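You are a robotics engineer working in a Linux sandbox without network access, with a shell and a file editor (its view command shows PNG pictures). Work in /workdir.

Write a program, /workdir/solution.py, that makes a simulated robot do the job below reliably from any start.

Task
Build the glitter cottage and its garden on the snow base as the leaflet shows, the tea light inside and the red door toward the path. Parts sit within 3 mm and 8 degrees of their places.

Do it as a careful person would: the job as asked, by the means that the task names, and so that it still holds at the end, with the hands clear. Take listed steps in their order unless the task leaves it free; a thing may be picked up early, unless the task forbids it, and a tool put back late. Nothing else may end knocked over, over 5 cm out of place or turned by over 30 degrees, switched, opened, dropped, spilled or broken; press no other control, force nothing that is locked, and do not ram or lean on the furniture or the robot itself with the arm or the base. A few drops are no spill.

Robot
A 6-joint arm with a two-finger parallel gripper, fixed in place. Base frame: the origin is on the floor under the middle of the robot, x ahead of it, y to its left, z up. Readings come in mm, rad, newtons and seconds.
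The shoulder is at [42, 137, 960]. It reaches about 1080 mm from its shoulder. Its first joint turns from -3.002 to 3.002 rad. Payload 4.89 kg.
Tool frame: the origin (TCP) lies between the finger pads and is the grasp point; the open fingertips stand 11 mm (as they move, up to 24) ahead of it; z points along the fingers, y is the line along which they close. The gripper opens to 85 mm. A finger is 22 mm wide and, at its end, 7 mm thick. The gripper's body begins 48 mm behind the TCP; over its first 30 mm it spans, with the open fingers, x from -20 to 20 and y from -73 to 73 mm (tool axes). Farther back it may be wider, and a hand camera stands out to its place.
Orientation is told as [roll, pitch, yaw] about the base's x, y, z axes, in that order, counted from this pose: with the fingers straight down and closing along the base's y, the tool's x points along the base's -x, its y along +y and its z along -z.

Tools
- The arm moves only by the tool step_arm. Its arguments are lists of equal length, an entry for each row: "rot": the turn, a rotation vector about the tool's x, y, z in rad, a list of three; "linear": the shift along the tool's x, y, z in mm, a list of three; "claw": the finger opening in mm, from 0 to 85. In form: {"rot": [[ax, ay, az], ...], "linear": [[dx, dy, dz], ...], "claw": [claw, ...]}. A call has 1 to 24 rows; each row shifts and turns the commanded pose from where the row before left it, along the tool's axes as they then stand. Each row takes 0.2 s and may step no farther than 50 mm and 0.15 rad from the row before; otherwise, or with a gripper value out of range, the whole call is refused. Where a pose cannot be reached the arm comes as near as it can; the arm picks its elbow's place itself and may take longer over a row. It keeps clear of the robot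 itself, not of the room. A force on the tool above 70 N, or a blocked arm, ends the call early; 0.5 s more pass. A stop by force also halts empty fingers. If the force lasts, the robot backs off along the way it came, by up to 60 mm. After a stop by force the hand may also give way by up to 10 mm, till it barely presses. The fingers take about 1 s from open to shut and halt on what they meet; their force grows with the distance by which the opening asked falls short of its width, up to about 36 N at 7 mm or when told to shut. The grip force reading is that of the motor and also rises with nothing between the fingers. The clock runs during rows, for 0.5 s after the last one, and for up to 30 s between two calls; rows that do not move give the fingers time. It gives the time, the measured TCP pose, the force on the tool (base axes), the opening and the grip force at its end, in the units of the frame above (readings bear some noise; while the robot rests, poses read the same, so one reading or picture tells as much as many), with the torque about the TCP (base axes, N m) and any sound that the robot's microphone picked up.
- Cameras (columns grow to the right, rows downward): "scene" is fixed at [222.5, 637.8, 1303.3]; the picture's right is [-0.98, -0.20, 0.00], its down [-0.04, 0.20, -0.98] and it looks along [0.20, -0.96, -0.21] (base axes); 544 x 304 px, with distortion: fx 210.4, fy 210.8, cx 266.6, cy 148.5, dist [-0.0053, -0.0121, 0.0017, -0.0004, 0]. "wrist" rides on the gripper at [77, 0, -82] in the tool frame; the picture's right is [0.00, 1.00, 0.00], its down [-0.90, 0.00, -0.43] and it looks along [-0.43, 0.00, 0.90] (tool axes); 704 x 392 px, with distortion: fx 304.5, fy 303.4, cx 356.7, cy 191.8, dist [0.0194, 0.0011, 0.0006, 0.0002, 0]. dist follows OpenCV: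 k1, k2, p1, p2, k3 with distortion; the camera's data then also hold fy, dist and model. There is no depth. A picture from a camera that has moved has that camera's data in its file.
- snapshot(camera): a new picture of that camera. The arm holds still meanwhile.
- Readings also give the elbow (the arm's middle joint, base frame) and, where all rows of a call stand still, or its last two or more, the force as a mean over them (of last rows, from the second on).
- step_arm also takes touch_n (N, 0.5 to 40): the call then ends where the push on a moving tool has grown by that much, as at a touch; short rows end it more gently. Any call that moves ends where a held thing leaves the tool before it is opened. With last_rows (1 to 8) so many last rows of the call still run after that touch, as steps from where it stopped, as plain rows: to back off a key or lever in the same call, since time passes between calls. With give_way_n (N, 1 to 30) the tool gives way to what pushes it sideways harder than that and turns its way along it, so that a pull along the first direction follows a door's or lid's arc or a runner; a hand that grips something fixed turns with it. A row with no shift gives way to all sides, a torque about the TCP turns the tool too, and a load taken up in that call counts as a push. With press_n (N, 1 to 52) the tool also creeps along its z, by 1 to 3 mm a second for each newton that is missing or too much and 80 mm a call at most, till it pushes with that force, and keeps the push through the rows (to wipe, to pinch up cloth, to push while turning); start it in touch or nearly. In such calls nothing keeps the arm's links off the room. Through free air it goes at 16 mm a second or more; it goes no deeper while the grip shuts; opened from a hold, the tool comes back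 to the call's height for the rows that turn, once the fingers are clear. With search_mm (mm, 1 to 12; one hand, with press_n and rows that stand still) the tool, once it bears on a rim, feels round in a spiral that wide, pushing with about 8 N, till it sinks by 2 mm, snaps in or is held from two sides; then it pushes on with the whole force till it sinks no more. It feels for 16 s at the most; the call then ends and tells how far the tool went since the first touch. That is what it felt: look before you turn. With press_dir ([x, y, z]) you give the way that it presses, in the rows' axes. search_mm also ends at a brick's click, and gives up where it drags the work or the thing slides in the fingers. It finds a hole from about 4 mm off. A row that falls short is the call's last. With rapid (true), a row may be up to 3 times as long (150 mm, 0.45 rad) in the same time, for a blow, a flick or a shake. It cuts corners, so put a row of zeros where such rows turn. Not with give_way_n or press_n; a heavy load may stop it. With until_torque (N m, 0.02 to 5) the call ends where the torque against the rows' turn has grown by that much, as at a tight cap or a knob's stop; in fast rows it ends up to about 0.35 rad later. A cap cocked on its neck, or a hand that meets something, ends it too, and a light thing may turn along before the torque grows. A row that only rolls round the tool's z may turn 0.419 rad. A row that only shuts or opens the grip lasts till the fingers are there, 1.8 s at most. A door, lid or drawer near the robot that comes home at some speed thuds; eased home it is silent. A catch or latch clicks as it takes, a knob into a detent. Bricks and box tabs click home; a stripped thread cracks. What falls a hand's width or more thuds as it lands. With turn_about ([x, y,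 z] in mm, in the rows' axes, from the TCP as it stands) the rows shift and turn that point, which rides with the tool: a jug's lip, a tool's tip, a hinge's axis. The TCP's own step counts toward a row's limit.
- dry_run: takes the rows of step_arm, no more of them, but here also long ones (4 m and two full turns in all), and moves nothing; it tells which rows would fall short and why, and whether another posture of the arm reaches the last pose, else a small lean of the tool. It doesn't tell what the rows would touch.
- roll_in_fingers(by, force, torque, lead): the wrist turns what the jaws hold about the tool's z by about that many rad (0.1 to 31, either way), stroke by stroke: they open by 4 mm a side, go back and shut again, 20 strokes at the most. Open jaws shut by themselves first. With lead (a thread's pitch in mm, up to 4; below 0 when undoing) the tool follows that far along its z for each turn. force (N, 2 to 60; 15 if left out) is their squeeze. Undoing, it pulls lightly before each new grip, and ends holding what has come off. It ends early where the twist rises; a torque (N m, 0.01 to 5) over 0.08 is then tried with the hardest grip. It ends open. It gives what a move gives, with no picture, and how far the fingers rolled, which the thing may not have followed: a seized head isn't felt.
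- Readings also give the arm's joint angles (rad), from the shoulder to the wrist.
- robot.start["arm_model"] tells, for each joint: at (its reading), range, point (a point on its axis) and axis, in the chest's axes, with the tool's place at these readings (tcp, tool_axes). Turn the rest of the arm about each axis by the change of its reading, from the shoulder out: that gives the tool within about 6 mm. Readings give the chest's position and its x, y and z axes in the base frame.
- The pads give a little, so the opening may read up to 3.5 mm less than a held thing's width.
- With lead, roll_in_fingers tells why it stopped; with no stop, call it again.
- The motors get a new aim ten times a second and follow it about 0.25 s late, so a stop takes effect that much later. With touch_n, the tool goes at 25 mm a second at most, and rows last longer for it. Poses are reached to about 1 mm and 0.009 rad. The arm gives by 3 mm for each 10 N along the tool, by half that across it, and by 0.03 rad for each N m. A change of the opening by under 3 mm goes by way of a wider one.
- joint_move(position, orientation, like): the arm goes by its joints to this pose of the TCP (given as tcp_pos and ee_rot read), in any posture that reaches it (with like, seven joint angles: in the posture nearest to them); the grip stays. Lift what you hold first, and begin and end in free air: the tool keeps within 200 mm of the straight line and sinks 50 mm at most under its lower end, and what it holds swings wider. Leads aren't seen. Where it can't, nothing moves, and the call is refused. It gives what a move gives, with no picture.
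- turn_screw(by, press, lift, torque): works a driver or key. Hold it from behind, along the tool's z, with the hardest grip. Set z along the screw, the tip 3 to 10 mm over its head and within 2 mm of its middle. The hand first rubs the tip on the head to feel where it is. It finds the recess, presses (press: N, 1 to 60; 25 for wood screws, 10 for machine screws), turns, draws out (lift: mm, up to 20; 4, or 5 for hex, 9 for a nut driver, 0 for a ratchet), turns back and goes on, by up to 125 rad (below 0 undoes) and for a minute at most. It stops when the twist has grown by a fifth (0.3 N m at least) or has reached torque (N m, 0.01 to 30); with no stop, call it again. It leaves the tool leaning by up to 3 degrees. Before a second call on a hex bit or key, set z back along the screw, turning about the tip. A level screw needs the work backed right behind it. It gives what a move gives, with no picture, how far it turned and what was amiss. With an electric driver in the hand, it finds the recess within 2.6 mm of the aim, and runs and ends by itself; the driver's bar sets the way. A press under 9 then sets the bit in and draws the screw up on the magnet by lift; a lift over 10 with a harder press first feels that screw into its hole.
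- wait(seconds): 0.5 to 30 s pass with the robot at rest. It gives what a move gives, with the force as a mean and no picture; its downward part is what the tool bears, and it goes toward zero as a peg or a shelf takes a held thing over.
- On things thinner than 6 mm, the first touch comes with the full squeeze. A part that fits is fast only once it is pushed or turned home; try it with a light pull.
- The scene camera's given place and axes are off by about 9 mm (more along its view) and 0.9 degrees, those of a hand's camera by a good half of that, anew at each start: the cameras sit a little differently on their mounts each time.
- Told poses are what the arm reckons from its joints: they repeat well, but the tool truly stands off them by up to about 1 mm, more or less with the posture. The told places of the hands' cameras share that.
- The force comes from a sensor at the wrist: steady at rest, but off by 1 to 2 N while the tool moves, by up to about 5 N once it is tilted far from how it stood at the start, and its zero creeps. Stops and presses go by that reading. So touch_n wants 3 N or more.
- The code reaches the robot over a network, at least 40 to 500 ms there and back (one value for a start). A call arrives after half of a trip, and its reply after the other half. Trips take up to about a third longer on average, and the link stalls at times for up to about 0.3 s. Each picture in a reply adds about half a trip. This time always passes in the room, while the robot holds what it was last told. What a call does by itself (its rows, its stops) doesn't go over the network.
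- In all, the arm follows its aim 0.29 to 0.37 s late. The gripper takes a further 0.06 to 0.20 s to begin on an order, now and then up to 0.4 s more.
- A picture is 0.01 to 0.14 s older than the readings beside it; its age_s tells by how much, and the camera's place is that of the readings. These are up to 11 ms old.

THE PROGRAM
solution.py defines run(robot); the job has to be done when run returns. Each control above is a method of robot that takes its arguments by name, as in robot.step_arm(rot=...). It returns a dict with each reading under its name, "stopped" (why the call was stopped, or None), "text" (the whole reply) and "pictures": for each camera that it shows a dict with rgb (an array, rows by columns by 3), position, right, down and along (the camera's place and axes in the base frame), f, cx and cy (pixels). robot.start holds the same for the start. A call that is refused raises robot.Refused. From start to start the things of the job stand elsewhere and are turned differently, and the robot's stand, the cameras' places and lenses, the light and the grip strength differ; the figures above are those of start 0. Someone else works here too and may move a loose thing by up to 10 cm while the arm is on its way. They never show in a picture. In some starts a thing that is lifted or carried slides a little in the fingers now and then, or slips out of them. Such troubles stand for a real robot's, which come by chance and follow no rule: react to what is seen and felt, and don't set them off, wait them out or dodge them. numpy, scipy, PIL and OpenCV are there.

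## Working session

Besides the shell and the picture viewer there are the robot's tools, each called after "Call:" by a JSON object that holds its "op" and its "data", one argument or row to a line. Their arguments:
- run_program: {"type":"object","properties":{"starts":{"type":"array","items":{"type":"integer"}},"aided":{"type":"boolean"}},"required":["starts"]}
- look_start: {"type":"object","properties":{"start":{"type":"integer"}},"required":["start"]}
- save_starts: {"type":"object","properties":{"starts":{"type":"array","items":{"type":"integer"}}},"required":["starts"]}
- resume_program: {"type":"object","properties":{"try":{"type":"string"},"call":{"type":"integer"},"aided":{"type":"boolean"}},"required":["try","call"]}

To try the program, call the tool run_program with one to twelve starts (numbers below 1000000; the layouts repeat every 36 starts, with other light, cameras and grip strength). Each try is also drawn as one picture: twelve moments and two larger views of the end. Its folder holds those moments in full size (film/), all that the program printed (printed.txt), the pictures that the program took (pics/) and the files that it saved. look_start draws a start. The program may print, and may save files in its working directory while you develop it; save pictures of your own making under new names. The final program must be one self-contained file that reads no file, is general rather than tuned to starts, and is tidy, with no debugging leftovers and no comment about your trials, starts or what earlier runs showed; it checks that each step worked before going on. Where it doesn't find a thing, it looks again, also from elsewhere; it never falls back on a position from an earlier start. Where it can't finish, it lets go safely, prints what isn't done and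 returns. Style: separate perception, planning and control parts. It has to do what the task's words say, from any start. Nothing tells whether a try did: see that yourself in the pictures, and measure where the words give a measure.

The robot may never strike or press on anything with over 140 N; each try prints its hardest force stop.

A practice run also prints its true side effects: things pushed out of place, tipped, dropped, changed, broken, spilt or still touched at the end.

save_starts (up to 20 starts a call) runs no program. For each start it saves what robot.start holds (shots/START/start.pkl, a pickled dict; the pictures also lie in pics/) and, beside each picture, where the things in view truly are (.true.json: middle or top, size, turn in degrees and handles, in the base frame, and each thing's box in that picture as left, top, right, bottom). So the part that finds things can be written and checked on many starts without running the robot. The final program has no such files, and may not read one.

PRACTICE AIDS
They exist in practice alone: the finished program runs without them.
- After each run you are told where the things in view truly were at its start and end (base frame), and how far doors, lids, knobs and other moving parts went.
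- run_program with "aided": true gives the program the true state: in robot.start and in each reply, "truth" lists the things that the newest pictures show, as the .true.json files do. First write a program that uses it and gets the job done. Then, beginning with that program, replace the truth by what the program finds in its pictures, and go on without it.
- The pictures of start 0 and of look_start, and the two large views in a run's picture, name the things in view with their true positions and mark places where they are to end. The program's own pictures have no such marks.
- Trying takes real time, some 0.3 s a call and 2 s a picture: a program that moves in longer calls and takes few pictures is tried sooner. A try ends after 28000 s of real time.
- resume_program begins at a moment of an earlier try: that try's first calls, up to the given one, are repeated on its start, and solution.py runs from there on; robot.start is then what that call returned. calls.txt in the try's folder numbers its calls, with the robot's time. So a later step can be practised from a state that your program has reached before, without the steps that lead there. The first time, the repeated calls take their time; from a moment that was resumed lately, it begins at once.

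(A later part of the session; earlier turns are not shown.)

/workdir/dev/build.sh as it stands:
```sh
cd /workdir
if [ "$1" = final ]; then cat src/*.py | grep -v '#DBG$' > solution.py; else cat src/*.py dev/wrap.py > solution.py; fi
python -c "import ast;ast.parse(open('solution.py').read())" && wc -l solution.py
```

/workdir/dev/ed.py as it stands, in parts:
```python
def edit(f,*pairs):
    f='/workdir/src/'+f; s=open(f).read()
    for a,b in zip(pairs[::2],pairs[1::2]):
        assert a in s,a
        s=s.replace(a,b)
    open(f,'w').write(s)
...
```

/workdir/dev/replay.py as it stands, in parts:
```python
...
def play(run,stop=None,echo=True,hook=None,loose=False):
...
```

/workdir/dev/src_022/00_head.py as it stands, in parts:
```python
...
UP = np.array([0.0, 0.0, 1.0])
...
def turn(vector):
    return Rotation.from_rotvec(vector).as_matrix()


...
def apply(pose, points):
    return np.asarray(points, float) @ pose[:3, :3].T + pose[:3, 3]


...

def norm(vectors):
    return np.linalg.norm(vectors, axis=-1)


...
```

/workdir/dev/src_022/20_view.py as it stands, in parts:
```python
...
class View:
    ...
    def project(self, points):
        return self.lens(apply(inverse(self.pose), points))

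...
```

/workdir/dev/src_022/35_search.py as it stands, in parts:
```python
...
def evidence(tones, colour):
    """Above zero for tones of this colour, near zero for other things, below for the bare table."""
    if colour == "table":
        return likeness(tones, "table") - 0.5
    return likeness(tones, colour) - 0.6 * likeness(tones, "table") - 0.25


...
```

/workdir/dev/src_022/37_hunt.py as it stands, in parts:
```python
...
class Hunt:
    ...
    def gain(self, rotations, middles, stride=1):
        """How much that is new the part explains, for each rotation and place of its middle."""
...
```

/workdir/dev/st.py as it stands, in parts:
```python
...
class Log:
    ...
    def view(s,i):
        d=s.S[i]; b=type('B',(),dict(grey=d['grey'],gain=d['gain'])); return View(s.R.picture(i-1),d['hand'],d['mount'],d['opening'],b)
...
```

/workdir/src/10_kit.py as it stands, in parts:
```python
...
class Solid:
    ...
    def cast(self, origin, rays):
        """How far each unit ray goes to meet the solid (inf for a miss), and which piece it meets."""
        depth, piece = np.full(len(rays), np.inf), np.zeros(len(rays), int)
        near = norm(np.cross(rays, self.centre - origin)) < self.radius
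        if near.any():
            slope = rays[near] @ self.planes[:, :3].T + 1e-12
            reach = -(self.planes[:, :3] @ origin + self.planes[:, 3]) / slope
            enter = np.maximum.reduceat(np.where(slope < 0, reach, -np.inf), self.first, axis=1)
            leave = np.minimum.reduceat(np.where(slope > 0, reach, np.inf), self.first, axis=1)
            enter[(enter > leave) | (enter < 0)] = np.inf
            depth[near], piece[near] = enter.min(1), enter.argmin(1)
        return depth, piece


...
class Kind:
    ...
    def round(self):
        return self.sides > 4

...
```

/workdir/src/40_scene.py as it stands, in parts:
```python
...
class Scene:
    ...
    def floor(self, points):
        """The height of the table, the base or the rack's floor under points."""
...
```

```bash
cd /workdir; cat src/20_view.py src/25_fit.py
```

```text
# =============================================================================
# Perception: pictures
# =============================================================================

# Each colour: log(green / red), log(green / blue), the spread of these, and the range of
# log brightness against the table's.
COLOURS = {
    "table": (0.45, 0.16, 0.07, -1.7, 0.8),
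    "white": (0.0, 0.0, 0.06, 0.8, 3.2),
    "snow": (0.0, 0.03, 0.08, -0.8, 2.0),
    "shade": (0.1, 0.08, 0.1, -4.0, 0.6),
    "stone": (0.02, -0.04, 0.06, -0.6, 1.3),
    "socket": (-0.15, 0.3, 0.15, -2.5, 1.0),
    "ivory": (-0.11, 0.22, 0.07, -0.9, 2.5),
    "paper": (-0.07, 0.17, 0.09, 0.5, 2.6),
    "straw": (-0.17, 0.42, 0.07, -0.7, 1.3),
    "wood": (-0.44, 0.76, 0.1, -2.0, 1.0),
    "amber": (-0.6, 1.55, 0.2, -1.3, 1.5),
    "carrot": (-0.85, 0.6, 0.2, -1.6, 0.8),
    "pane": (-0.47, 0.95, 0.35, -1.3, 2.1),
    "fir": (0.85, 0.55, 0.1, -2.6, -0.5),
    "blue": (0.62, -0.26, 0.09, -2.0, 1.8),
    "pink": (-0.81, -0.14, 0.11, -2.0, 1.6),
    "red": (-1.45, 0.0, 0.22, -4.0, -0.2),
    "black": (0.05, 0.03, 0.13, -6.0, -1.0),
}
USUAL_GREY = (-0.15, 0.17)


def likeness(tones, colour):
    """How well tones (as View.tones gives them) go with a colour, from 0 to 1."""
    u, v, spread, darkest, brightest = np.moveaxis(np.float32(COLOURS[colour] if isinstance(colour, str) else colour), -1, 0)
    brightness = tones[..., 2]
    spread = spread + 0.08 * np.hypot(u, v) + 0.05 * np.maximum(-1 - brightness, 0)
    off = ((tones[..., 0] - u) ** 2 + (tones[..., 1] - v) ** 2) / spread ** 2
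    off += (np.maximum(np.maximum(darkest - brightness, brightness - brightest), 0) / 0.2) ** 2
    return 1 / (1 + (off / 4) ** 2)


def told_camera(picture):
    return frame(picture["position"], np.array([picture["right"], picture["down"], picture["along"]]).T)


class View:
    """A picture and where it was taken from. All wrist views share one mount, which calibration refines."""

    def __init__(self, picture, hand=None, mount=None, opening=None, before=None):
        self.hand = told_camera(picture) if hand is None else hand
        self.mount = np.eye(4) if mount is None else mount
        self.opening, self.load = opening, []
        self.light = (picture["rgb"].astype(np.float32) / 255) ** 2.2
        self.size = np.array(self.light.shape[1::-1])
        self.focal = np.array([picture["f"], picture.get("fy", picture["f"])])
        self.middle = np.array([picture["cx"], picture["cy"]])
        self.distortion = np.array(picture.get("dist", np.zeros(5)), float)
        soft = cv2.GaussianBlur(self.light, (0, 0), 1.2)
        red, green, blue = np.moveaxis(np.log(soft + 0.002), -1, 0)
        hue = np.stack([green - red, green - blue], -1)
        self.grey = before.grey if before else USUAL_GREY if opening is None else np.median(hue[self.fingers(0)], axis=0)
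        hue -= self.grey
        self.green = (hue[..., 0] > 0.34) & (hue.sum(-1) > 0.31) & (abs(hue[..., 1]) < 0.3)
        self.gain = before.gain if before else np.full(3, 10, np.float32)
        if self.green.mean() > 0.03:
            table = np.exp([-COLOURS["table"][0], 0, -COLOURS["table"][1]])
            self.gain = np.float32(table / np.median(soft[self.green], axis=0))
        self.tones = self.tone(cv2.GaussianBlur(self.light, (0, 0), 0.7))

    def tone(self, light):
        """Hue (two values) and brightness, on a log scale that the table's colour fixes."""
        red, green, blue = np.moveaxis(np.log(np.maximum(light, 0) * self.gain + 0.015), -1, 0)
        return np.stack([green - red, green - blue, green], -1)

    @property
    def pose(self):
        return self.hand @ self.mount

    @property
    def eye(self):
        return self.pose[:3, 3]

    def lens(self, local):
        """Pixels of points given in the camera's frame."""
        k1, k2, p1, p2, k3 = self.distortion
        x, y = np.moveaxis(np.clip(local[..., :2] / np.maximum(local[..., 2:], 1e-3), -1.6, 1.6), -1, 0)
        r2 = x * x + y * y
        swell = 1 + r2 * (k1 + r2 * (k2 + r2 * k3))
        return self.middle + self.focal * np.stack([x * swell + 2 * p1 * x * y + p2 * (r2 + 2 * x * x),
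                                                    y * swell + 2 * p2 * x * y + p1 * (r2 + 2 * y * y)], -1)

    def project(self, points):
        return self.lens(apply(inverse(self.pose), points))

    def rays(self, pixels):
        """Unit directions through pixels, in the base frame."""
        local = np.c_[(pixels - self.middle) / self.focal, np.ones(len(pixels))]
        for _ in range(3):
            local[:, :2] += (pixels - self.lens(local)) / self.focal
        return unit(local) @ self.pose[:3, :3].T

    def within(self, pixels, margin=1):
        return ((pixels >= margin) & (pixels <= self.size - 1 - margin)).all(-1)

    @staticmethod
    def read(image, pixels, smooth=cv2.INTER_LINEAR):
        """Values of an image at a two-dimensional array of pixels."""
        return cv2.remap(image, pixels.astype(np.float32), None, smooth, borderMode=cv2.BORDER_REPLICATE)

    def fingers(self, margin=3):
        """Mask of what the fingers hide, and the load: corners of convex pieces, in the tool frame."""
        mask = np.zeros(self.light.shape[:2], np.uint8)
        if self.opening is not None:
            for outline in [piece.corners for piece in fingers_shape(round(self.opening)).pieces] + self.load:
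                corners = apply(inverse(self.mount), outline)
                pixels = self.middle + self.focal * corners[:, :2] / np.maximum(corners[:, 2:], 8)
                cv2.fillConvexPoly(mask, cv2.convexHull(pixels.round().astype(np.int32)), 1)
        return cv2.dilate(mask, np.ones((2 * margin + 1,) * 2)) > 0


# =============================================================================
# Perception: fitting shapes to pictures
# =============================================================================

@dataclass(eq=False)
class Thing:
    """A solid and where it was last seen."""
    name: str
    solid: Solid
    pose: np.ndarray = None

    @property
    def centre(self):
        return apply(self.pose, self.solid.centre)

    @property
    def corners(self):
        return apply(self.pose, self.solid.corners)

    def at(self, pose):
        return Thing(self.name, self.solid, pose)

    def gap(self, others, most=100.0):
        """How near it comes to any of the others."""
        pairs = [pair for other in others for pair in ((self, other), (other, self))
                 if norm(other.centre - self.centre) < other.solid.radius + self.solid.radius + most]
        return min([most] + [a.solid.distance(apply(inverse(a.pose) @ b.pose, b.solid.probes)).min() for a, b in pairs])


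def cast(things, eye, rays):
    """For each ray: how far it goes, the number of the thing it meets (-1 for none), and the colour there."""
    depth, which, colour = np.full(len(rays), np.inf), np.full(len(rays), -1), np.full(len(rays), "table", "U8")
    for index, thing in enumerate(things):
        reach, piece = thing.solid.cast(apply(inverse(thing.pose), eye), rays @ thing.pose[:3, :3])
        nearer = reach < depth
        depth[nearer], which[nearer], colour[nearer] = reach[nearer], index, thing.solid.colours[piece[nearer]]
    return depth, which, colour


def in_sight(view, points):
    """Pixels of points, and whether each is in the picture and clear of the fingers."""
    pixels = view.project(points)
    clear = view.within(pixels, 4)
    columns, rows = pixels[clear].round().astype(int).T
    clear[clear] = ~view.fingers()[rows, columns]
    return pixels, clear


@dataclass
class Edges:
    """Points on a thing's edges, and where a picture shows each across its edge."""
    view: View
    points: np.ndarray
    pixels: np.ndarray
    normals: np.ndarray
    weights: np.ndarray
    found: np.ndarray

    def misfit(self, pose, camera=None):
        local = apply(inverse(self.view.pose if camera is None else camera) @ pose, self.points)
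        return ((self.view.lens(local) - self.pixels) * self.normals).sum(1)


def expected_edges(view, thing, others):
    """The visible outlines and creases of a thing: samples, pixel normals, weights, and colours on both sides."""
    points, along, faces, pieces, lengths, bare = thing.solid.rims
    planes = thing.solid.planes
    eye = apply(inverse(thing.pose), view.eye)
    facing = (planes[faces][..., :3] * unit(eye - points)[:, None]).sum(-1)
    normals = planes[faces][..., :3]
    crease = bare & (facing.min(1) > 0.15) & ((normals[:, 0] * normals[:, 1]).sum(1) < 0.85)
    world = apply(thing.pose, points)
    pixels, clear = in_sight(view, world)
    keep = clear & (crease | (facing[:, 0] * facing[:, 1] < 0))
    points, along, pieces, lengths, normals, crease, world, pixels = (
        column[keep] for column in (points, along, pieces, lengths, normals, crease, world, pixels))

    tangent = view.project(apply(thing.pose, points + 0.1 * along)) - pixels
    across = unit(tangent)[:, ::-1] * [1, -1]
    rise = normals @ thing.pose[2, :3]
    lower = np.where(rise[:, 0] < rise[:, 1], 1, -1)[:, None] * (normals[:, 0] - normals[:, 1])
    middles = np.array([piece.corners.mean(0) for piece in thing.solid.pieces])[pieces]
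    outward = np.where(crease[:, None], lower, unit(points - middles))
    across *= np.sign(((view.project(apply(thing.pose, points + 0.1 * outward)) - pixels) * across).sum(1))[:, None]

    rays = np.vstack([unit(world - view.eye), view.rays(pixels - 0.7 * across), view.rays(pixels + 1.2 * across)])
    depth, which, colour = (column.reshape(3, -1) for column in cast([thing] + others, view.eye, rays))
    distance = norm(world - view.eye)
    seam = (which[2] == 0) & (colour[2] == colour[1]) & (abs(depth[2] - distance) < 4)
    keep = ((depth[0] > distance - 0.25) & (which[1] == 0) & (colour[1] == thing.solid.colours[pieces])
            & (depth[2] > distance - 4) & (crease | ~seam))
    weights = np.minimum(lengths * norm(tangent) * 10 / 4, 1) * np.where(crease, 0.5, 1)
    return (column[keep] for column in (points, pixels, across, weights, colour[1], colour[2], crease))


def trace(view, thing, others, reach):
    """Looks for each expected edge within reach (mm) of its place."""
    points, pixels, across, weights, inside, outside, crease = expected_edges(view, thing, others)
    if not len(points):
        return Edges(view, points, pixels, across, weights, np.zeros(0, bool))
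    reach = max(1.5, reach * view.focal[0] / norm(thing.centre - view.eye))
    offsets = np.arange(-np.ceil(reach) - 3, np.ceil(reach) + 3.1, 0.5)
    light = view.read(view.light, pixels[:, None] + offsets[:, None] * across[:, None], cv2.INTER_CUBIC)
    sideways = across[:, None, ::-1] * [1, -1]
    for side in (-0.8, 0.8):
        light += view.read(view.light, pixels[:, None] + offsets[:, None] * across[:, None] + side * sideways,
                           cv2.INTER_CUBIC)
    light /= 3
    smooth = ndimage.uniform_filter1d(light, 3, axis=1)
    before, after, offsets = smooth[:, :-8], smooth[:, 8:], offsets[4:-4]

    # The step between the two sides, weighed by the noise in each channel, is steepest on the edge.
    step = unit((after - before) / (after + before + 0.01))
    slope = light[:, 2:] - light[:, :-2]
    left, steep, right = ((slope[:, 3 + k:slope.shape[1] - 3 + k] * step).sum(-1) for k in (-1, 0, 1))
    peak = (steep >= left) & (steep > right) & (steep > 0) & (abs(offsets) <= reach)
    before, after = view.tone(before), view.tone(after)
    contrast = norm((after - before) * [2, 2, 1])
    inner, outer = (np.array([COLOURS[name] for name in names])[:, None] for names in (inside, outside))
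    fitting = (0.1 + likeness(before, inner)) * (0.3 + likeness(after, outer))
    fitting *= np.where(crease[:, None] & (after[..., 2] > before[..., 2]), 0.3, 1)
    merit = peak * (contrast > 0.15) * contrast / (contrast + 0.5) * fitting / (1 + 0.5 * (offsets / reach) ** 2)
    best = np.arange(len(points)), merit.argmax(1)
    fraction = 0.5 * (left - right)[best] / np.minimum((left - 2 * steep + right)[best], -1e-9)
    shift = offsets[best[1]] + 0.5 * np.clip(fraction, -0.5, 0.5)
    return Edges(view, points, pixels + shift[:, None] * across, across, weights, merit[best] > 0.06)


def adjust(misfit, weights, spread, scale, start):
    """Parameters with these spreads about zero that make the misfits (pixels) small, outliers aside."""
    values = start.copy()
    for _ in range(6):
        errors = misfit(values)
        slopes = np.stack([(misfit(values + step) - errors) / 1e-4 for step in 1e-4 * np.eye(len(values))], 1)
        trust = weights / (1 + (errors / scale) ** 2) ** 2 / (0.6 * scale) ** 2
        stiffness = slopes.T @ (slopes * trust[:, None]) + np.diag(1 / spread ** 2)
        values -= np.linalg.solve(stiffness, slopes.T @ (trust * errors) + values / spread ** 2)
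    return values


@dataclass
class Fit:
    pose: np.ndarray
    support: float
    amount: float


def fit(thing, views, others, spread, reach=6.0, pivot=None):
    """Moves a thing, by about spread along and around the pivot's axes, till its edges lie on the pictures'."""
    pivot = thing.pose if pivot is None else pivot
    others = [other for other in others if other is not thing]
    spread, values = np.array(spread, float), np.zeros(6)

    def moved(six):
        return pivot @ nudge(six) @ inverse(pivot) @ thing.pose

    for span in [span for span in (reach, reach * 0.7, reach * 0.45, reach * 0.25) if span > 1] + [1.0, 0.7]:
        traces = [trace(view, thing.at(moved(values)), others, span) for view in views]
        weights = np.concatenate([edges.weights * edges.found for edges in traces])

        def misfit(six):
            return np.concatenate([edges.misfit(moved(six)) for edges in traces])

        values = adjust(misfit, weights, spread, 0.7 * span + 0.1, values)
    amount = sum(edges.weights.sum() for edges in traces)
    return Fit(moved(values), weights @ (abs(misfit(values)) < 1) / max(amount, 1), amount)


def slide_of_plate(view, plate, pivot):
    """How a plate that is seen edge-on has slid in its own plane, about a pivot (both in its frame).

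    The bearings of its ends and corners are compared with the colours and steps along its rim.
    Gives the shift and turn, and how much better they go with the picture than no slide does.
    """
    solid, eye = plate.solid, apply(inverse(plate.pose), view.eye) * [1, 0, 1]
    ahead = unit(pivot - eye)
    aside = np.cross([0, 1, 0], ahead)
    bearings = np.arange(-1.3, 1.3, 0.5 / view.focal[0])
    rays = np.outer(np.cos(bearings), ahead) + np.outer(np.sin(bearings), aside)
    depth = solid.cast(eye, rays)[0]
    depth = np.interp(bearings, bearings[np.isfinite(depth)], depth[np.isfinite(depth)])
    pixels = view.project(apply(plate.pose, eye + rays * depth[:, None]))
    tones = view.read(view.tones, pixels[None])[0]
    lit = np.clip((tones[:, 2] + 2.2) / 0.8, 0, 1) * view.within(pixels, 3)
    extent = np.cumsum((likeness(tones, solid.colours[0]) - 0.35) * lit) / 2
    step = norm(ndimage.gaussian_filter1d(tones * [2, 2, 1], 2, axis=0, order=1))
    grain = np.average(np.minimum(step, 0.02), weights=lit + 1e-6)
    step = 6 * lit * np.maximum(step / (step + 2 * grain) - 0.35, -0.1)

    slides = np.stack(np.meshgrid(np.arange(-6, 6.1, 0.5), 0, np.arange(-28, 2.1, 0.5), 0, np.linspace(-0.3, 0.3, 31), 0), -1)
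    slides = slides.reshape(-1, 6)
    corners = (solid.outline - pivot) @ turn(slides[:, 3:]).transpose(0, 2, 1) + slides[:, None, :3] + pivot - eye
    corners = np.arctan2(corners @ aside, corners @ ahead)
    visible = solid.cast(eye, unit(solid.outline - eye))[0] > norm(solid.outline - eye) - 0.5
    score = (np.interp(corners.max(1), bearings, extent) - np.interp(corners.min(1), bearings, extent)
             + np.interp(corners[:, visible], bearings, step).sum(1) - abs(slides) @ [1, 0, 0.2, 0, 40, 0])
    return slides[score.argmax()], score.max() - score[norm(slides * [1, 0, 1, 0, 40, 0]) < 1.1].max()


def calibrate(base, views, poses):
    """Refines the camera's mount, which the views share, till the poses in which they show the base agree."""
    mount, start = views[0].mount.copy(), base.pose
    spread, values = np.array([6, 6, 6, 0.012, 0.012, 0.012, 20, 20, 20, 0.002, 0.002, 0.1]), np.zeros(12)
    traces = [trace(view, base.at(pose), [], 1.0) for view, pose in zip(views, poses)]
    weights = np.concatenate([edges.weights * edges.found * (abs(edges.misfit(pose)) < 0.7)
                              for edges, pose in zip(traces, poses)])

    def misfit(twelve):
        return np.concatenate([edges.misfit(start @ nudge(twelve[6:]), edges.view.hand @ mount @ nudge(twelve[:6]))
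                               for edges in traces])

    for scale in (40, 10, 2, 0.8):
        values = adjust(misfit, weights, spread, scale, values)
    views[0].mount[:] = mount @ nudge(values[:6])
    base.pose = start @ nudge(values[6:])
    return weights @ (abs(misfit(values)) < 1) / max(sum(edges.weights.sum() for edges in traces), 1)
```

```bash
cd /workdir; cat src/30_table.py src/35_search.py src/37_hunt.py src/50_kin.py
```

```text
# =============================================================================
# Perception: the table
# =============================================================================

USUAL_TABLE_HEIGHT = 750.0


def green_ground(views, height):
    """Points (x, y) of the largest patch at this height that some picture shows in the table's hue."""
    step = 4.0
    grid = np.stack(np.meshgrid(np.arange(-300, 1500, step), np.arange(-1300, 1300, step), [height]), -1)[:, :, 0]
    patch = np.zeros(grid.shape[:2], bool)
    for view in views:
        pixels = view.project(grid)
        patch |= (view.read(view.green.astype(np.uint8), pixels, cv2.INTER_NEAREST) > 0) & view.within(pixels)
    patch = ndimage.binary_opening(patch, np.ones((7, 7)))
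    groups, count = ndimage.label(ndimage.binary_dilation(patch, iterations=12))
    if not count:
        return np.zeros((0, 2))
    return grid[patch & (groups == 1 + np.bincount(groups[patch])[1:].argmax())][:, :2]


@dataclass
class Table:
    """The table top: x of its frame points away from the robot, y to the left."""
    pose: np.ndarray
    half: np.ndarray
    walled_side: float = -1.0
    wall_gaps: np.ndarray = field(default_factory=lambda: np.full(2, -4.0))

    @classmethod
    def around(cls, points, height):
        centre, sides, degrees = cv2.minAreaRect(points.astype(np.float32))
        away = np.arctan2(centre[1], centre[0])
        yaw = away + wrap(np.radians(degrees) - away, np.pi / 2)
        swapped = abs(wrap(yaw - np.radians(degrees), np.pi)) > 1
        return cls(upright(*centre, height, yaw), np.array(sides[::-1] if swapped else sides) / 2 + 2)

    @property
    def height(self):
        return self.pose[2, 3]

    @property
    def yaw(self):
        return yaw_of(self.pose)

    @property
    def to_walls(self):
        return [self.pose[:3, 0], self.walled_side * self.pose[:3, 1]]

    def point(self, depth, side, rise=0.0):
        """A point by its shares (-1 to 1) of the table's half depth and half width."""
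        return apply(self.pose, [depth * self.half[0], side * self.half[1], rise])

    def margin(self, points):
        """How far points lie inside the table's edges."""
        return (self.half - abs(apply(inverse(self.pose), points)[..., :2])).min(-1)

    def overhang(self, points):
        """How far points lie beyond the table's back and beyond its end at the wall."""
        return apply(inverse(self.pose), points)[..., :2] * [1, self.walled_side] - self.half

    def wall_room(self, points):
        return (self.wall_gaps - self.overhang(points)).min(-1)

    def learn_walls(self, rack, things):
        """The rack stands at the open end, and the walls are no nearer than the things show."""
        self.walled_side = -np.sign(apply(inverse(self.pose), rack.centre)[1])
        farthest = self.overhang(np.vstack([thing.corners for thing in things])).max(0)
        self.wall_gaps = np.clip(farthest + 2, self.wall_gaps, 8)


# =============================================================================
# Perception: finding things
# =============================================================================

def evidence(tones, colour):
    """Above zero for tones of this colour, near zero for other things, below for the bare table."""
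    if colour == "table":
        return likeness(tones, "table") - 0.5
    return likeness(tones, colour) - 0.6 * likeness(tones, "table") - 0.25


def agreement(thing, views, others, colours=None):
    """Mean evidence over the visible skin of a thing (or its parts of these colours), and that area in pixels."""
    points, normals, names = thing.solid.skin
    chosen = np.isin(names, colours) if colours else names != "shade"
    if not chosen.any():
        return 0.0, 0.0
    points, normals, names = apply(thing.pose, points[chosen]), normals[chosen] @ thing.pose[:3, :3].T, names[chosen]
    others = [other for other in others if other is not thing]
    total = area = 0.0
    for view in views:
        pixels, clear = in_sight(view, points)
        rays, distance = unit(points - view.eye), norm(points - view.eye)
        clear &= (normals * rays).sum(1) < -0.1
        clear[clear] = cast([thing] + others, view.eye, rays[clear])[0] > distance[clear] - 0.5
        weights = -(normals * rays).sum(1) * (view.focal[0] / distance) ** 2 * thing.solid.skin_area
        tones = view.read(view.tones, pixels[None])[0]
        for name in set(names[clear]):
            pick = clear & (names == name)
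            total += weights[pick] @ evidence(tones[pick], name)
        area += weights[clear].sum()
    return total / max(area, 1.0), area


def silhouette(view, things):
    """Mask of what these things cover."""
    mask = np.zeros(view.light.shape[:2], np.uint8)
    for thing in things:
        for piece in thing.solid.pieces:
            local = apply(inverse(view.pose) @ thing.pose, piece.corners)
            if local[:, 2].min() > 5:
                cv2.fillConvexPoly(mask, cv2.convexHull(view.lens(local).round().astype(np.int32)), 1)
    return mask > 0


class Search:
    """Finds things on the table by laying their coloured skin over maps of it made from several views."""

    STEP = 2.5

    def __init__(self, views, table):
        self.views, self.table = views, table
        self.axes = [np.arange(-half - 30, half + 30, self.STEP) for half in table.half]
        self.grid = np.stack(np.meshgrid(*self.axes, [0.0], indexing="ij"), -1)[:, :, 0]
        self.pixels = {}
        self.open = [self.table_mask(view) & ~view.fingers(5) for view in views]
        self.spots = apply(table.pose, self.grid)
        self.free = table.margin(self.spots) > 0

    def table_mask(self, view):
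        rows, columns = np.indices(view.light.shape[:2])[:, ::4, ::4]
        rays = view.rays(np.c_[columns.ravel(), rows.ravel()] + 1.5)
        ground = view.eye + rays * ((self.table.height - view.eye[2]) / np.minimum(rays[:, 2:], -1e-3))
        mask = (self.table.margin(ground) > 8).reshape(rows.shape)
        return cv2.resize(mask.astype(np.uint8), view.size, interpolation=cv2.INTER_NEAREST) > 0

    def explain(self, things):
        """What these things cover no longer speaks for or against any other."""
        for view, mask in zip(self.views, self.open):
            mask &= ~ndimage.binary_dilation(silhouette(view, things), iterations=2)
        for thing in things:
            local = apply(inverse(thing.pose), self.spots)[..., :2]
            if lean_of(thing.pose) < 0.2:
                self.free &= ((local < thing.solid.low[:2]) | (local > thing.solid.high[:2])).any(-1)

    def layer(self, maps, height):
        """The views' evidence, summed, for each spot of the table at this height above it."""
        if height not in self.pixels:
            points = apply(self.table.pose, self.grid + UP * height)
            self.pixels[height] = [view.project(points).astype(np.float32) for view in self.views]
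        return sum(cv2.remap(image, pixels, None, cv2.INTER_LINEAR) for image, pixels in zip(maps, self.pixels[height]))

    def template(self, things, count):
        """Skin points of things that are posed about the origin, with weights, and a rim of bare table."""
        points, weights, colours = [], [], []
        for thing in things:
            skin, normals, names = thing.solid.skin
            upward = normals @ thing.pose[2, :3]
            keep = (upward > -0.3) & (names != "shade")
            points.append(apply(thing.pose, skin[keep]))
            weights.append((0.4 + upward[keep]) * thing.solid.skin_area)
            colours.append(names[keep])
        points, weights, colours = map(np.concatenate, (points, weights, colours))
        for name in set(colours):
            weights[colours == name] /= weights[colours == name].sum() ** 0.4
        pick = np.searchsorted(np.cumsum(weights), (np.arange(count) + 0.5) / count * weights.sum())
        around = np.array([heading(angle)[:2] for angle in np.linspace(0, 2 * np.pi, 16, endpoint=False)])
        hull = ConvexHull((points[:, None, :2] + 9 * around).reshape(-1, 2))
        outline = hull.points[np.r_[hull.vertices, hull.vertices[0]]]
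        along = np.r_[0, np.cumsum(norm(np.diff(outline, axis=0)))]
        stations = np.linspace(0, along[-1], count // 3, endpoint=False)
        rim = np.c_[np.interp(stations, along, outline[:, 0]), np.interp(stations, along, outline[:, 1]), 0 * stations]
        return np.vstack([points[pick], rim]), np.r_[colours[pick], ["table"] * len(rim)]

    def candidates(self, things, yaws=(0.0,), count=150):
        """Yields poses on the table for things that are posed about the origin, the likeliest first."""
        points, colours = self.template(things, count)
        maps = {name: [np.float32(evidence(view.tones, name) * mask) for view, mask in zip(self.views, self.open)]
                for name in set(colours)}
        border = int(norm(points[:, :2]).max() / self.STEP) + 2
        keys = [(name, 4 * round(height / 4)) for name, height in zip(colours, points[:, 2])]
        layers = {key: np.pad(self.layer(maps[key[0]], key[1]), border) for key in set(keys)}
        rows, columns = self.free.shape
        scores = np.zeros((len(yaws), rows, columns), np.float32)
        for score, yaw in zip(scores, yaws):
            offsets = border + np.round(points @ turn(UP * (yaw - self.table.yaw)).T / self.STEP).astype(int)
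            for key, (row, column, _) in zip(keys, offsets):
                score += layers[key][row:row + rows, column:column + columns]
        best = np.where(self.free, scores.max(0), -np.inf)
        while best.max() > 0:
            spot = np.unravel_index(best.argmax(), best.shape)
            yield upright(*self.spots[spot], yaws[scores[:, spot[0], spot[1]].argmax()])
            best[norm(self.spots - self.spots[spot]) < 14] = -np.inf


class Prospect:
    """What a view should show of known things, on a coarse grid of its pixels."""

    STEP = 4

    def __init__(self, view, things, table):
        rows, columns = np.indices(view.light.shape[:2])[:, ::self.STEP, ::self.STEP] + (self.STEP - 1) / 2
        rays = view.rays(np.c_[columns.ravel(), rows.ravel()])
        depth, _, colours = cast(things, view.eye, rays)
        depth = np.minimum(depth, (table.height - view.eye[2]) / np.minimum(rays[:, 2], -1e-3))
        self.view, self.depth, self.colours = view, depth.reshape(rows.shape), colours.reshape(rows.shape)
        self.points = view.eye + rays.reshape(*rows.shape, 3) * self.depth[..., None]
        self.cell = self.STEP * self.depth / view.focal[0]
        self.wall = (self.colours == "table") & (table.overhang(self.points).max(-1) > -10)
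        self.unknown = (ndimage.binary_dilation(self.colours == "paper", iterations=2)
                        | (self.colours == "table") & (table.margin(self.points) < 10) & ~self.wall)

    def coarse(self, image):
        return cv2.resize(np.float32(image), self.depth.shape[::-1], interpolation=cv2.INTER_AREA)

    def fine(self, grid):
        return cv2.resize(np.float32(grid), self.view.size, interpolation=cv2.INTER_NEAREST)

    def novelty(self, colours):
        """For each of these colours: how much better each pixel goes with it than with what is expected there."""
        tones, expected = self.view.tones, np.maximum(self.fine(self.unknown), 0.3)
        for name in set(self.colours.ravel()):
            near = self.fine(ndimage.binary_dilation(self.colours == name))
            expected = np.maximum(expected, near * likeness(tones, name))
        wall, bare_wall = self.fine(self.wall), tones.copy()
        if wall.any():
            bare_wall[..., :2] = np.median(tones[wall > 0], axis=0)[:2]
        return np.stack([(likeness(tones, name) - np.maximum(expected, np.minimum(1, 2 * wall * likeness(bare_wall, name))))
                         * ~self.view.fingers() for name in colours])


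class Hunt:
    """Finds a part that may lie any way up, by what the views show and the known things do not explain."""

    def __init__(self, part, views, others, table, floor):
        self.part, self.views, self.others, self.table, self.floor = part, views, others, table, floor
        points, normals, colours = part.solid.skin
        names, numbers, counts = np.unique(colours, return_inverse=True, return_counts=True)
        shares = np.cumsum((colours != "shade") / counts[numbers] ** 0.4)
        pick = np.searchsorted(shares, (np.arange(240) + 0.5) / 240 * shares[-1])
        self.points, self.normals, self.numbers = points[pick] - part.solid.centre, normals[pick], numbers[pick]
        self.prospects = [Prospect(view, others, table) for view in views]
        self.maps = [prospect.novelty(names) for prospect in self.prospects]
        self.random = np.random.default_rng(0)

    def seeds(self, near=None):
        """Yields points around which the views agree on something new in the part's colours, the likeliest first."""
        axes = [np.arange(-half, half, 4) for half in self.table.half] + [np.arange(4, 130, 8)]
        grid = apply(self.table.pose, np.stack(np.meshgrid(*axes, indexing="ij"), -1))
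        shares, votes = np.bincount(self.numbers, minlength=len(self.maps[0])) ** 0.3, np.zeros(grid.shape[:3])
        for view, prospect, maps in zip(self.views, self.prospects, self.maps):
            pixels = view.project(grid).reshape(len(grid), -1, 2)
            new = np.float32(np.max(np.maximum(maps, 0) * shares[:, None, None], axis=0))
            free = view.read(prospect.fine(prospect.depth), pixels) > norm(grid - view.eye).reshape(len(grid), -1) - 6
            votes += (view.read(new, pixels) * free * view.within(pixels)).reshape(votes.shape)
        votes = ndimage.gaussian_filter(votes ** 2, (2, 2, 0.5)) / (1 + axes[2] / 100)
        if near is not None:
            votes *= 0.3 + np.exp(-(norm((grid - near)[..., :2]) / 130) ** 2)
        while votes.max() > 0.01:
            seed = grid[np.unravel_index(votes.argmax(), votes.shape)]
            yield seed
            votes[norm((grid - seed)[..., :2]) < 55] = 0

    def clearance(self, rotations, middles):
        """How far the part is above the table, the base or the rack, for each rotation and place of its middle."""
        points = self.points @ rotations.transpose(0, 2, 1) + middles[:, None]
        return (points[..., 2] - self.floor(points)).min(1)

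    def gain(self, rotations, middles, stride=1):
        """How much that is new the part explains, for each rotation and place of its middle."""
        points = self.points[::stride] @ rotations.transpose(0, 2, 1) + middles[:, None]
        normals = self.normals[::stride] @ rotations.transpose(0, 2, 1)
        total = 0.0
        for view, prospect, maps in zip(self.views, self.prospects, self.maps):
            rays, pixels = points - view.eye, view.project(points)
            columns, rows = np.moveaxis(np.clip(pixels.round().astype(int), 0, view.size - 1), -1, 0)
            distance = norm(rays)
            seen = view.within(pixels) & (distance < prospect.depth[rows // prospect.STEP, columns // prospect.STEP] + 6)
            facing = np.maximum(-(normals * rays).sum(-1) / distance, 0)
            total += 4 * (seen * facing * maps[self.numbers[::stride], rows, columns]).mean(1) / len(self.views)
        return total

    def merit(self, rotations, middles, stride):
        """The gain, less a penalty for being sunk in or afloat."""
        clearance = self.clearance(rotations, middles)
        return self.gain(rotations, middles, stride) - 0.02 * np.maximum(-clearance - 1, 0) - 0.003 * np.maximum(clearance - 2, 0)

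    def guesses(self, seed, count=6000):
        """Rotations and middles near a seed: half of them lie on a face of the part's hull, the rest anyhow."""
        random, solid = self.random, self.part.solid
        faces = Piece(solid.corners, "shade", False).planes[:, :3]
        lying = np.array([swing(unit(face + 1e-4), -UP) for face in faces[random.integers(len(faces), size=200)]])
        lying[:60 * self.part.kind.flat] = turn(np.outer(np.arange(60) % 2 - 0.5, [np.pi, 0, 0]))[:60 * self.part.kind.flat]
        lying = turn(np.outer(random.uniform(0, 2 * np.pi, count // 2), UP)) @ lying[np.arange(count // 2) % len(lying)]
        rotations = np.vstack([lying, Rotation.from_quat(random.normal(size=(count // 2, 4))).as_matrix()])
        middles = seed + random.normal(size=(count, 3)) * [1, 1, 0.3] * (4 + solid.radius / 5)
        dropped = random.random(count) < 0.75
        middles[:, 2] -= dropped * self.clearance(rotations, middles)
        return rotations, middles

    def poses(self, seed):
        """Likely poses near a seed: the best of many guesses, each improved by ever smaller random steps."""
        rotations, middles = self.guesses(seed)
        merits = self.merit(rotations, middles, 4)
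        for index, step in enumerate(8 * 0.85 ** np.arange(16)):
            best = np.argsort(-merits)[:max(6, round(64 * 0.8 ** index))]
            steps = self.random.normal(size=(len(best), 40, 6)) * (self.random.random((len(best), 40, 6)) < 0.5) * step
            steps[:, 0] = 0
            rotations = turn(steps[..., 3:].reshape(-1, 3) * 1.5 / self.part.solid.radius) @ rotations[best].repeat(40, 0)
            middles = steps[..., :3].reshape(-1, 3) + middles[best].repeat(40, 0)
            merits = self.merit(rotations, middles, 2 if index < 6 else 1)
            winners = merits.reshape(-1, 40).argmax(1) + 40 * np.arange(len(best))
            rotations, middles, merits = rotations[winners], middles[winners], merits[winners]
        return [frame(middles[i] - rotations[i] @ self.part.solid.centre, rotations[i]) for i in np.argsort(-merits)]

    def rated(self, pose):
        """A pose fitted to the pictures' edges, and how well it then goes with edges and colours."""
        middle = frame(apply(pose, self.part.solid.centre))
        result = fit(self.part.at(pose), self.views, self.others, (4, 4, 3, 0.1, 0.1, 0.1), 4, middle)
        gain = self.gain(result.pose[None, :3, :3], apply(result.pose, self.part.solid.centre)[None])[0]
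        note("   hunted", apply(result.pose, self.part.solid.centre), np.degrees(lean_of(result.pose)), result.support, result.amount, gain)  #DBG
        return result.pose, result.support * result.amount / (result.amount + 15) + min(gain, 8 * gain)

    def best(self, seed, likely=()):
        """The best pose near a seed and its rating. The likeliest is also tried turned over, as it looks much alike."""
        poses, centre = self.poses(seed), frame(self.part.solid.centre)
        poses = [pose for index, pose in enumerate(poses) if all(gap_between(pose, other)[0] > 4 for other in poses[:index])]
        best = max((self.rated(pose) for pose in poses[:3] + list(likely)), key=lambda rated: rated[1])
        flips = [best[0] @ centre @ frame(rotation=turn(axis * np.pi)) @ inverse(centre) for axis in np.eye(3)]
        return max([best] + [self.rated(pose) for pose in flips[:3 * self.part.kind.flat]], key=lambda rated: rated[1])

# =============================================================================
# Planning
# =============================================================================

class Kinematics:
    """Closed-form kinematics of the six-joint arm, elbow up, from the robot's own model."""

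    def __init__(self, start):
        model = start["arm_model"]
        points = np.array(model["point"]) + start["chest position"]
        lateral = heading(model["at"][0] + np.pi / 2)
        flat = points - np.outer((points - points[0]) @ lateral, lateral)
        self.origin = points[0]
        self.upper_arm = norm(flat[3] - flat[1])
        self.forearm = norm(flat[4] - flat[3])
        self.wrist_link = norm(flat[6] - flat[5] - np.array(model["axis"][6]) * (
            (flat[6] - flat[5]) @ model["axis"][6]))
        self.tool_length = (np.array(model["tcp"]) - model["point"][5]) @ model["axis"][6]
        self.side_offset = (points[5] - points[0]) @ lateral
        self.limits = np.array(model["range"])[[0, 1, 3, 4, 5, 6]]

    def solve(self, poses):
        """For a stack of tool poses: joint angles, spare reach, and points along the arm."""
        poses = np.asarray(poses).reshape(-1, 4, 4)
        tool_x, tool_z = poses[:, :3, 0], poses[:, :3, 2]
        centre = poses[:, :3, 3] - self.tool_length * tool_z - self.origin
        radius = np.maximum(norm(centre[:, :2]), self.side_offset + 1)
        pan = np.arctan2(centre[:, 1], centre[:, 0]) - np.arcsin(self.side_offset / radius)
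        radial = np.stack([np.cos(pan), np.sin(pan), 0 * pan], 1)
        lateral = np.cross(UP, radial)
        link = unit(np.cross(tool_z, lateral))
        wrist = centre - self.wrist_link * link - self.side_offset * lateral
        out, up = (wrist * radial).sum(1), wrist[:, 2]
        span = np.hypot(out, up)
        a, b = self.upper_arm, self.forearm
        bend = np.arccos(np.clip((span ** 2 - a * a - b * b) / (2 * a * b), -1, 1))
        lift = np.arctan2(out, up) - np.arctan2(b * np.sin(bend), a + b * np.cos(bend))
        pitch = lift + bend + np.arctan2(link[:, 2], (link * radial).sum(1))
        swing = np.arccos(np.clip((tool_z * lateral).sum(1), -1, 1))
        roll = np.arctan2((tool_x * np.cross(link, tool_z)).sum(1), -(tool_x * link).sum(1))
        joints = np.stack([pan, lift, bend, pitch, swing, roll], 1)
        elbow = a * (np.sin(lift)[:, None] * radial + np.cos(lift)[:, None] * UP)
        links = dict(elbow=elbow + self.origin, wrist=wrist + self.origin, centre=centre + self.origin,
                     lateral=lateral, link=link)
        return joints, a + b - span, links

    def rotation(self, joints):
        pan, lift, bend, pitch, swing, roll = joints
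        return (turn(UP * pan) @ turn([0, lift + bend - pitch, 0]) @ turn([np.pi / 2 - swing, 0, 0])
                @ FINGERS_DOWN @ turn(UP * roll))

    def reachable(self, poses, spare=6.0):
        joints, reach, _ = self.solve(poses)
        inside = (joints > self.limits[:, 0] + 0.06) & (joints < self.limits[:, 1] - 0.06)
        return inside.all(1) & (reach > spare)

    def sweep(self, a, b, step=40.0):
        """Poses from just after a up to b that turn the wrist the way its joints allow."""
        (first, last), _, links = self.solve([a, b])
        count = max(norm(b[:3, 3] - a[:3, 3]) / step, norm(np.diff(links["centre"], axis=0))[0] / step,
                    abs(last - first)[3:].sum() / 0.12, gap_between(a, b)[1] / 0.12, 1)
        poses = []
        for share in np.linspace(0, 1, int(np.ceil(count)) + 1)[1:-1]:
            rotation = self.rotation(first + share * (last - first))
            position = links["centre"].T @ [1 - share, share] + self.tool_length * rotation[:, 2]
            position[2] = a[2, 3] + share * (b[2, 3] - a[2, 3])
            poses.append(frame(position, rotation))
        return poses + [b]
```

```bash
cd /workdir/dev; export OMP_NUM_THREADS=1; cat > t64.py <<'E'
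import resource,time,sys
from replay import *
T=[time.process_time()]; worst=[]
def hook(g):
    R=g['R']; ga=R.__class__.__getattr__
    def new(s,n):
        f=ga(s,n)
        def h(**k):
            t=time.process_time(); worst.append((round(t-T[0],1),s.i,resource.getrusage(0).ru_maxrss//1024)); r=f(**k); T[0]=time.process_time(); return r
        return h
    R.__class__.__getattr__=new
play(sys.argv[1],int(sys.argv[2]),echo=False,hook=hook)
print(sorted(worst)[-8:], worst[-1])
E
timeout 500 python3 t64.py 025_start102 120; timeout 100 python3 brief.py 025 2>&1 | grep -v -e Errno | cut -c1-700
```

```text
[(0.4, 97, 522), (0.7, 94, 522), (0.8, 0, 160), (2.2, 22, 289), (3.1, 62, 522), (3.3, 8, 289), (15.7, 51, 389), (21.5, 31, 382)] (0.0, 120, 522)
##### 025_start100
 |0 TL cal 0.98 <slide snow base (-10.55 -10.66 0.00 | 0 0 -0)> <stage light> p30 |81 WG p30 |101 DG p10 |121 SW SLID@133 |146 SW |168 ro p20 |188 GT p10 |218 GT p10 |248 CT p10 |277 la p10 |301 sn |332 fe |362 fe |385 en t825.60
##### 025_start101
 |0 TL cal 0.98 |51 WG p20 |99 DG |122 SW |157 SW |195 ro p30 |218 GT p10 |241 GT p10 |272 CT <stage tree> p30 p10 |323 la p10 |353 sn |382 fe |410 fe |444 en t1052.10
##### 025_start102
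 |0 TL cal 0.98 !!@43 left TROUBLE@43(tea light slipped out of fingers) fallen@62(l1 r1.41) |85 WG |117 DG SLID@129 |151 SW |172 SW |203 ro SLID@214 |222 GT !!@234 left TROUBLE@234(green tree slipped out of fingers) fallen@249(l89 r1.35) <stage tree> p90 refit?@252:0.05 TROUBLE@252(green tree is not where it was) fallen@268(l89 r1.34) <stage tree> p60 |312 GT p30 |333 CT p10 refit?@362:0.48 |362 la p10 |392 sn |425 fe |451 fe |478 en t1166.80
##### 025_start103
##### 025_start104
##### 025_start105
 |0 TL cal 0.98 |49 WG |73 DG |97 SW |131 SW |155 ro p20 |180 GT p10 |206 GT p10 |232 CT p30 |271 la p20 |300 sn |347 fe |372 fe |403 en t825.90
##### 025_start106
##### 025_start107
 |0 TL cal 0.98 p10 |51 WG <slide rack (-0.00 0.00 0.00 | -0 0 -279)> p20 |93 DG <slide rack (0.68 0.89 -0.59 | 6 1 281)> p20 |125 SW |153 SW |181 ro p30 |202 GT p10 |227 GT p10 |253 CT p10 |278 la p10 |302 sn |332 fe |357 fe |390 en t865.50
##### 025_start108
##### 025_start109
##### 025_start110
##### 025_start125
```

```bash
cd /workdir/dev; export OMP_NUM_THREADS=1; cat > t65.py <<'E'
import tracemalloc,sys,resource
from replay import *
def hook(g):
    tracemalloc.start(); seen={}
    def wrap(owner,name):
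        f=getattr(owner,name) if not isinstance(owner,dict) else owner[name]
        def h(*a,**k):
            c0=tracemalloc.get_traced_memory()[0]; tracemalloc.reset_peak(); r=f(*a,**k)
            if hasattr(r,'__next__'):
                import itertools; r=iter(list(itertools.islice(r,4)))
            c,p=tracemalloc.get_traced_memory(); seen[name]=max(seen.get(name,(0,)),(p>>20,c0>>20,c>>20)); return r
        owner.__setitem__(name,h) if isinstance(owner,dict) else setattr(owner,name,h)
    for o,n in ((g['Search'],'candidates'),(g['Hunt'],'seeds'),(g['Hunt'],'poses'),(g['Hunt'],'__init__'),(g,'green_ground'),(g,'fit'),(g,'slide_of_plate'),(g['Motion'],'route'),(g['Motion'],'viewpoints'),(g['Motion'],'strain'),(g['Errand'],'stops'),(g['Scene'],'changed'),(g,'agreement')): wrap(o,n)
    g['SEEN']=seen
g=play(sys.argv[1],int(sys.argv[2]),echo=False,hook=hook)
print(g['SEEN'],resource.getrusage(0).ru_maxrss//1024)
E
timeout 550 python3 t65.py 025_start102 100; python3 -c "
import resource,numpy,cv2,scipy.ndimage,scipy.optimize,scipy.spatial; print(resource.getrusage(0).ru_maxrss//1024)"; grep -n least_squares ../src/*.py
```

```text
{'green_ground': (97, 60, 61), 'candidates': (255, 44, 181), 'fit': (190, 183, 183), 'agreement': (188, 183, 183), 'viewpoints': (50, 49, 49), 'route': (62, 62, 62), 'strain': (21, 21, 21), 'changed': (148, 20, 20), '__init__': (113, 68, 78), 'seeds': (129, 78, 87), 'poses': (223, 78, 78), 'slide_of_plate': (71, 34, 36)} 469
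90
../src/00_head.py:14:from scipy.optimize import least_squares
```

```bash
cd /workdir/dev; export OMP_NUM_THREADS=1; cat > e.py <<'E'
from ed import *
edit('00_head.py', "from scipy.optimize import least_squares\n", "", '''def norm(vectors):
''', '''def batches(count, size):
    """The indices up to count in runs of about this size, to bound the memory that one step takes."""
    return np.array_split(np.arange(count), count // size + 1)


def norm(vectors):
''')
edit('10_kit.py', '''        near = norm(np.cross(rays, self.centre - origin)) < self.radius
        if near.any():
''', '''        passing = np.flatnonzero(norm(np.cross(rays, self.centre - origin)) < self.radius)
        for near in filter(len, (passing[batch] for batch in batches(len(passing), 1000))):
''')
edit('35_search.py', '''        if height not in self.pixels:
            points = apply(self.table.pose, self.grid + UP * height)
            self.pixels[height] = [view.project(points).astype(np.float32) for view in self.views]
        return sum(cv2.remap(image, pixels, None, cv2.INTER_LINEAR) for image, pixels in zip(maps, self.pixels[height]))
''', '''        projections = self.pixels.get(height) or [
            view.project(self.spots + UP * height).astype(np.float32) for view in self.views]
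        if height < 60:
            self.pixels[height] = projections
        return sum(cv2.remap(image, pixels, None, cv2.INTER_LINEAR) for image, pixels in zip(maps, projections))
''', '''        maps = {name: [np.float32(evidence(view.tones, name) * mask) for view, mask in zip(self.views, self.open)]
                for name in set(colours)}
        border = int(norm(points[:, :2]).max() / self.STEP) + 2
        keys = [(name, 4 * round(height / 4)) for name, height in zip(colours, points[:, 2])]
        layers = {key: np.pad(self.layer(maps[key[0]], key[1]), border) for key in set(keys)}
        rows, columns = self.free.shape
        scores = np.zeros((len(yaws), rows, columns), np.float32)
        for score, yaw in zip(scores, yaws):
            offsets = border + np.round(points @ turn(UP * (yaw - self.table.yaw)).T / self.STEP).astype(int)
            for key, (row, column, _) in zip(keys, offsets):
                score += layers[key][row:row + rows, column:column + columns]
        best = np.where(self.free, scores.max(0), -np.inf)
''', '''        border, heights = int(norm(points[:, :2]).max() / self.STEP) + 2, 4 * np.round(points[:, 2] / 4)
        offsets = [border + np.round(points @ turn(UP * (yaw - self.table.yaw)).T / self.STEP).astype(int) for yaw in yaws]
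        rows, columns = self.free.shape
        scores = np.zeros((len(yaws), rows, columns), np.float32)
        for name in np.unique(colours):
            maps = [np.float32(evidence(view.tones, name) * mask) for view, mask in zip(self.views, self.open)]
            for height in np.unique(heights[colours == name]):
                layer, chosen = np.pad(self.layer(maps, height), border), (colours == name) & (heights == height)
                for score, shifts in zip(scores, offsets):
                    for row, column, _ in shifts[chosen]:
                        score += layer[row:row + rows, column:column + columns]
        best, best_yaws = np.where(self.free, scores.max(0), -np.inf), np.take(yaws, scores.argmax(0))
''', "yaws[scores[:, spot[0], spot[1]].argmax()])", "best_yaws[spot])")
edit('37_hunt.py', '''        points = self.points @ rotations.transpose(0, 2, 1) + middles[:, None]
        return (points[..., 2] - self.floor(points)).min(1)
''', '''        clouds = (self.points @ rotations[batch].transpose(0, 2, 1) + middles[batch, None] for batch in batches(len(middles), 500))
        return np.concatenate([(points[..., 2] - self.floor(points)).min(1) for points in clouds])
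''', '''        return self.gain(rotations, middles, stride) - 0.02''', '''        gain = np.concatenate([self.gain(rotations[batch], middles[batch], stride) for batch in batches(len(middles), 500)])
        return gain - 0.02''')
E
python3 e.py; timeout 550 python3 t65.py 025_start102 100; timeout 500 python3 t64.py 025_start102 300
```

```text
{'green_ground': (97, 60, 61), 'candidates': (104, 76, 78), 'fit': (85, 67, 67), 'agreement': (83, 78, 78), 'viewpoints': (50, 49, 49), 'route': (62, 62, 62), 'strain': (21, 21, 21), 'changed': (30, 21, 21), '__init__': (91, 68, 78), 'seeds': (129, 78, 87), 'poses': (102, 78, 78), 'slide_of_plate': (71, 34, 36)} 264
[(2.6, 62, 244), (3.2, 8, 181), (5.6, 268, 257), (8.6, 249, 246), (14.0, 261, 246), (14.4, 242, 244), (16.0, 51, 218), (21.9, 31, 204)] (1.0, 300, 257)
```

```bash
cd /workdir; sh dev/build.sh
```

```text
3135 solution.py
```

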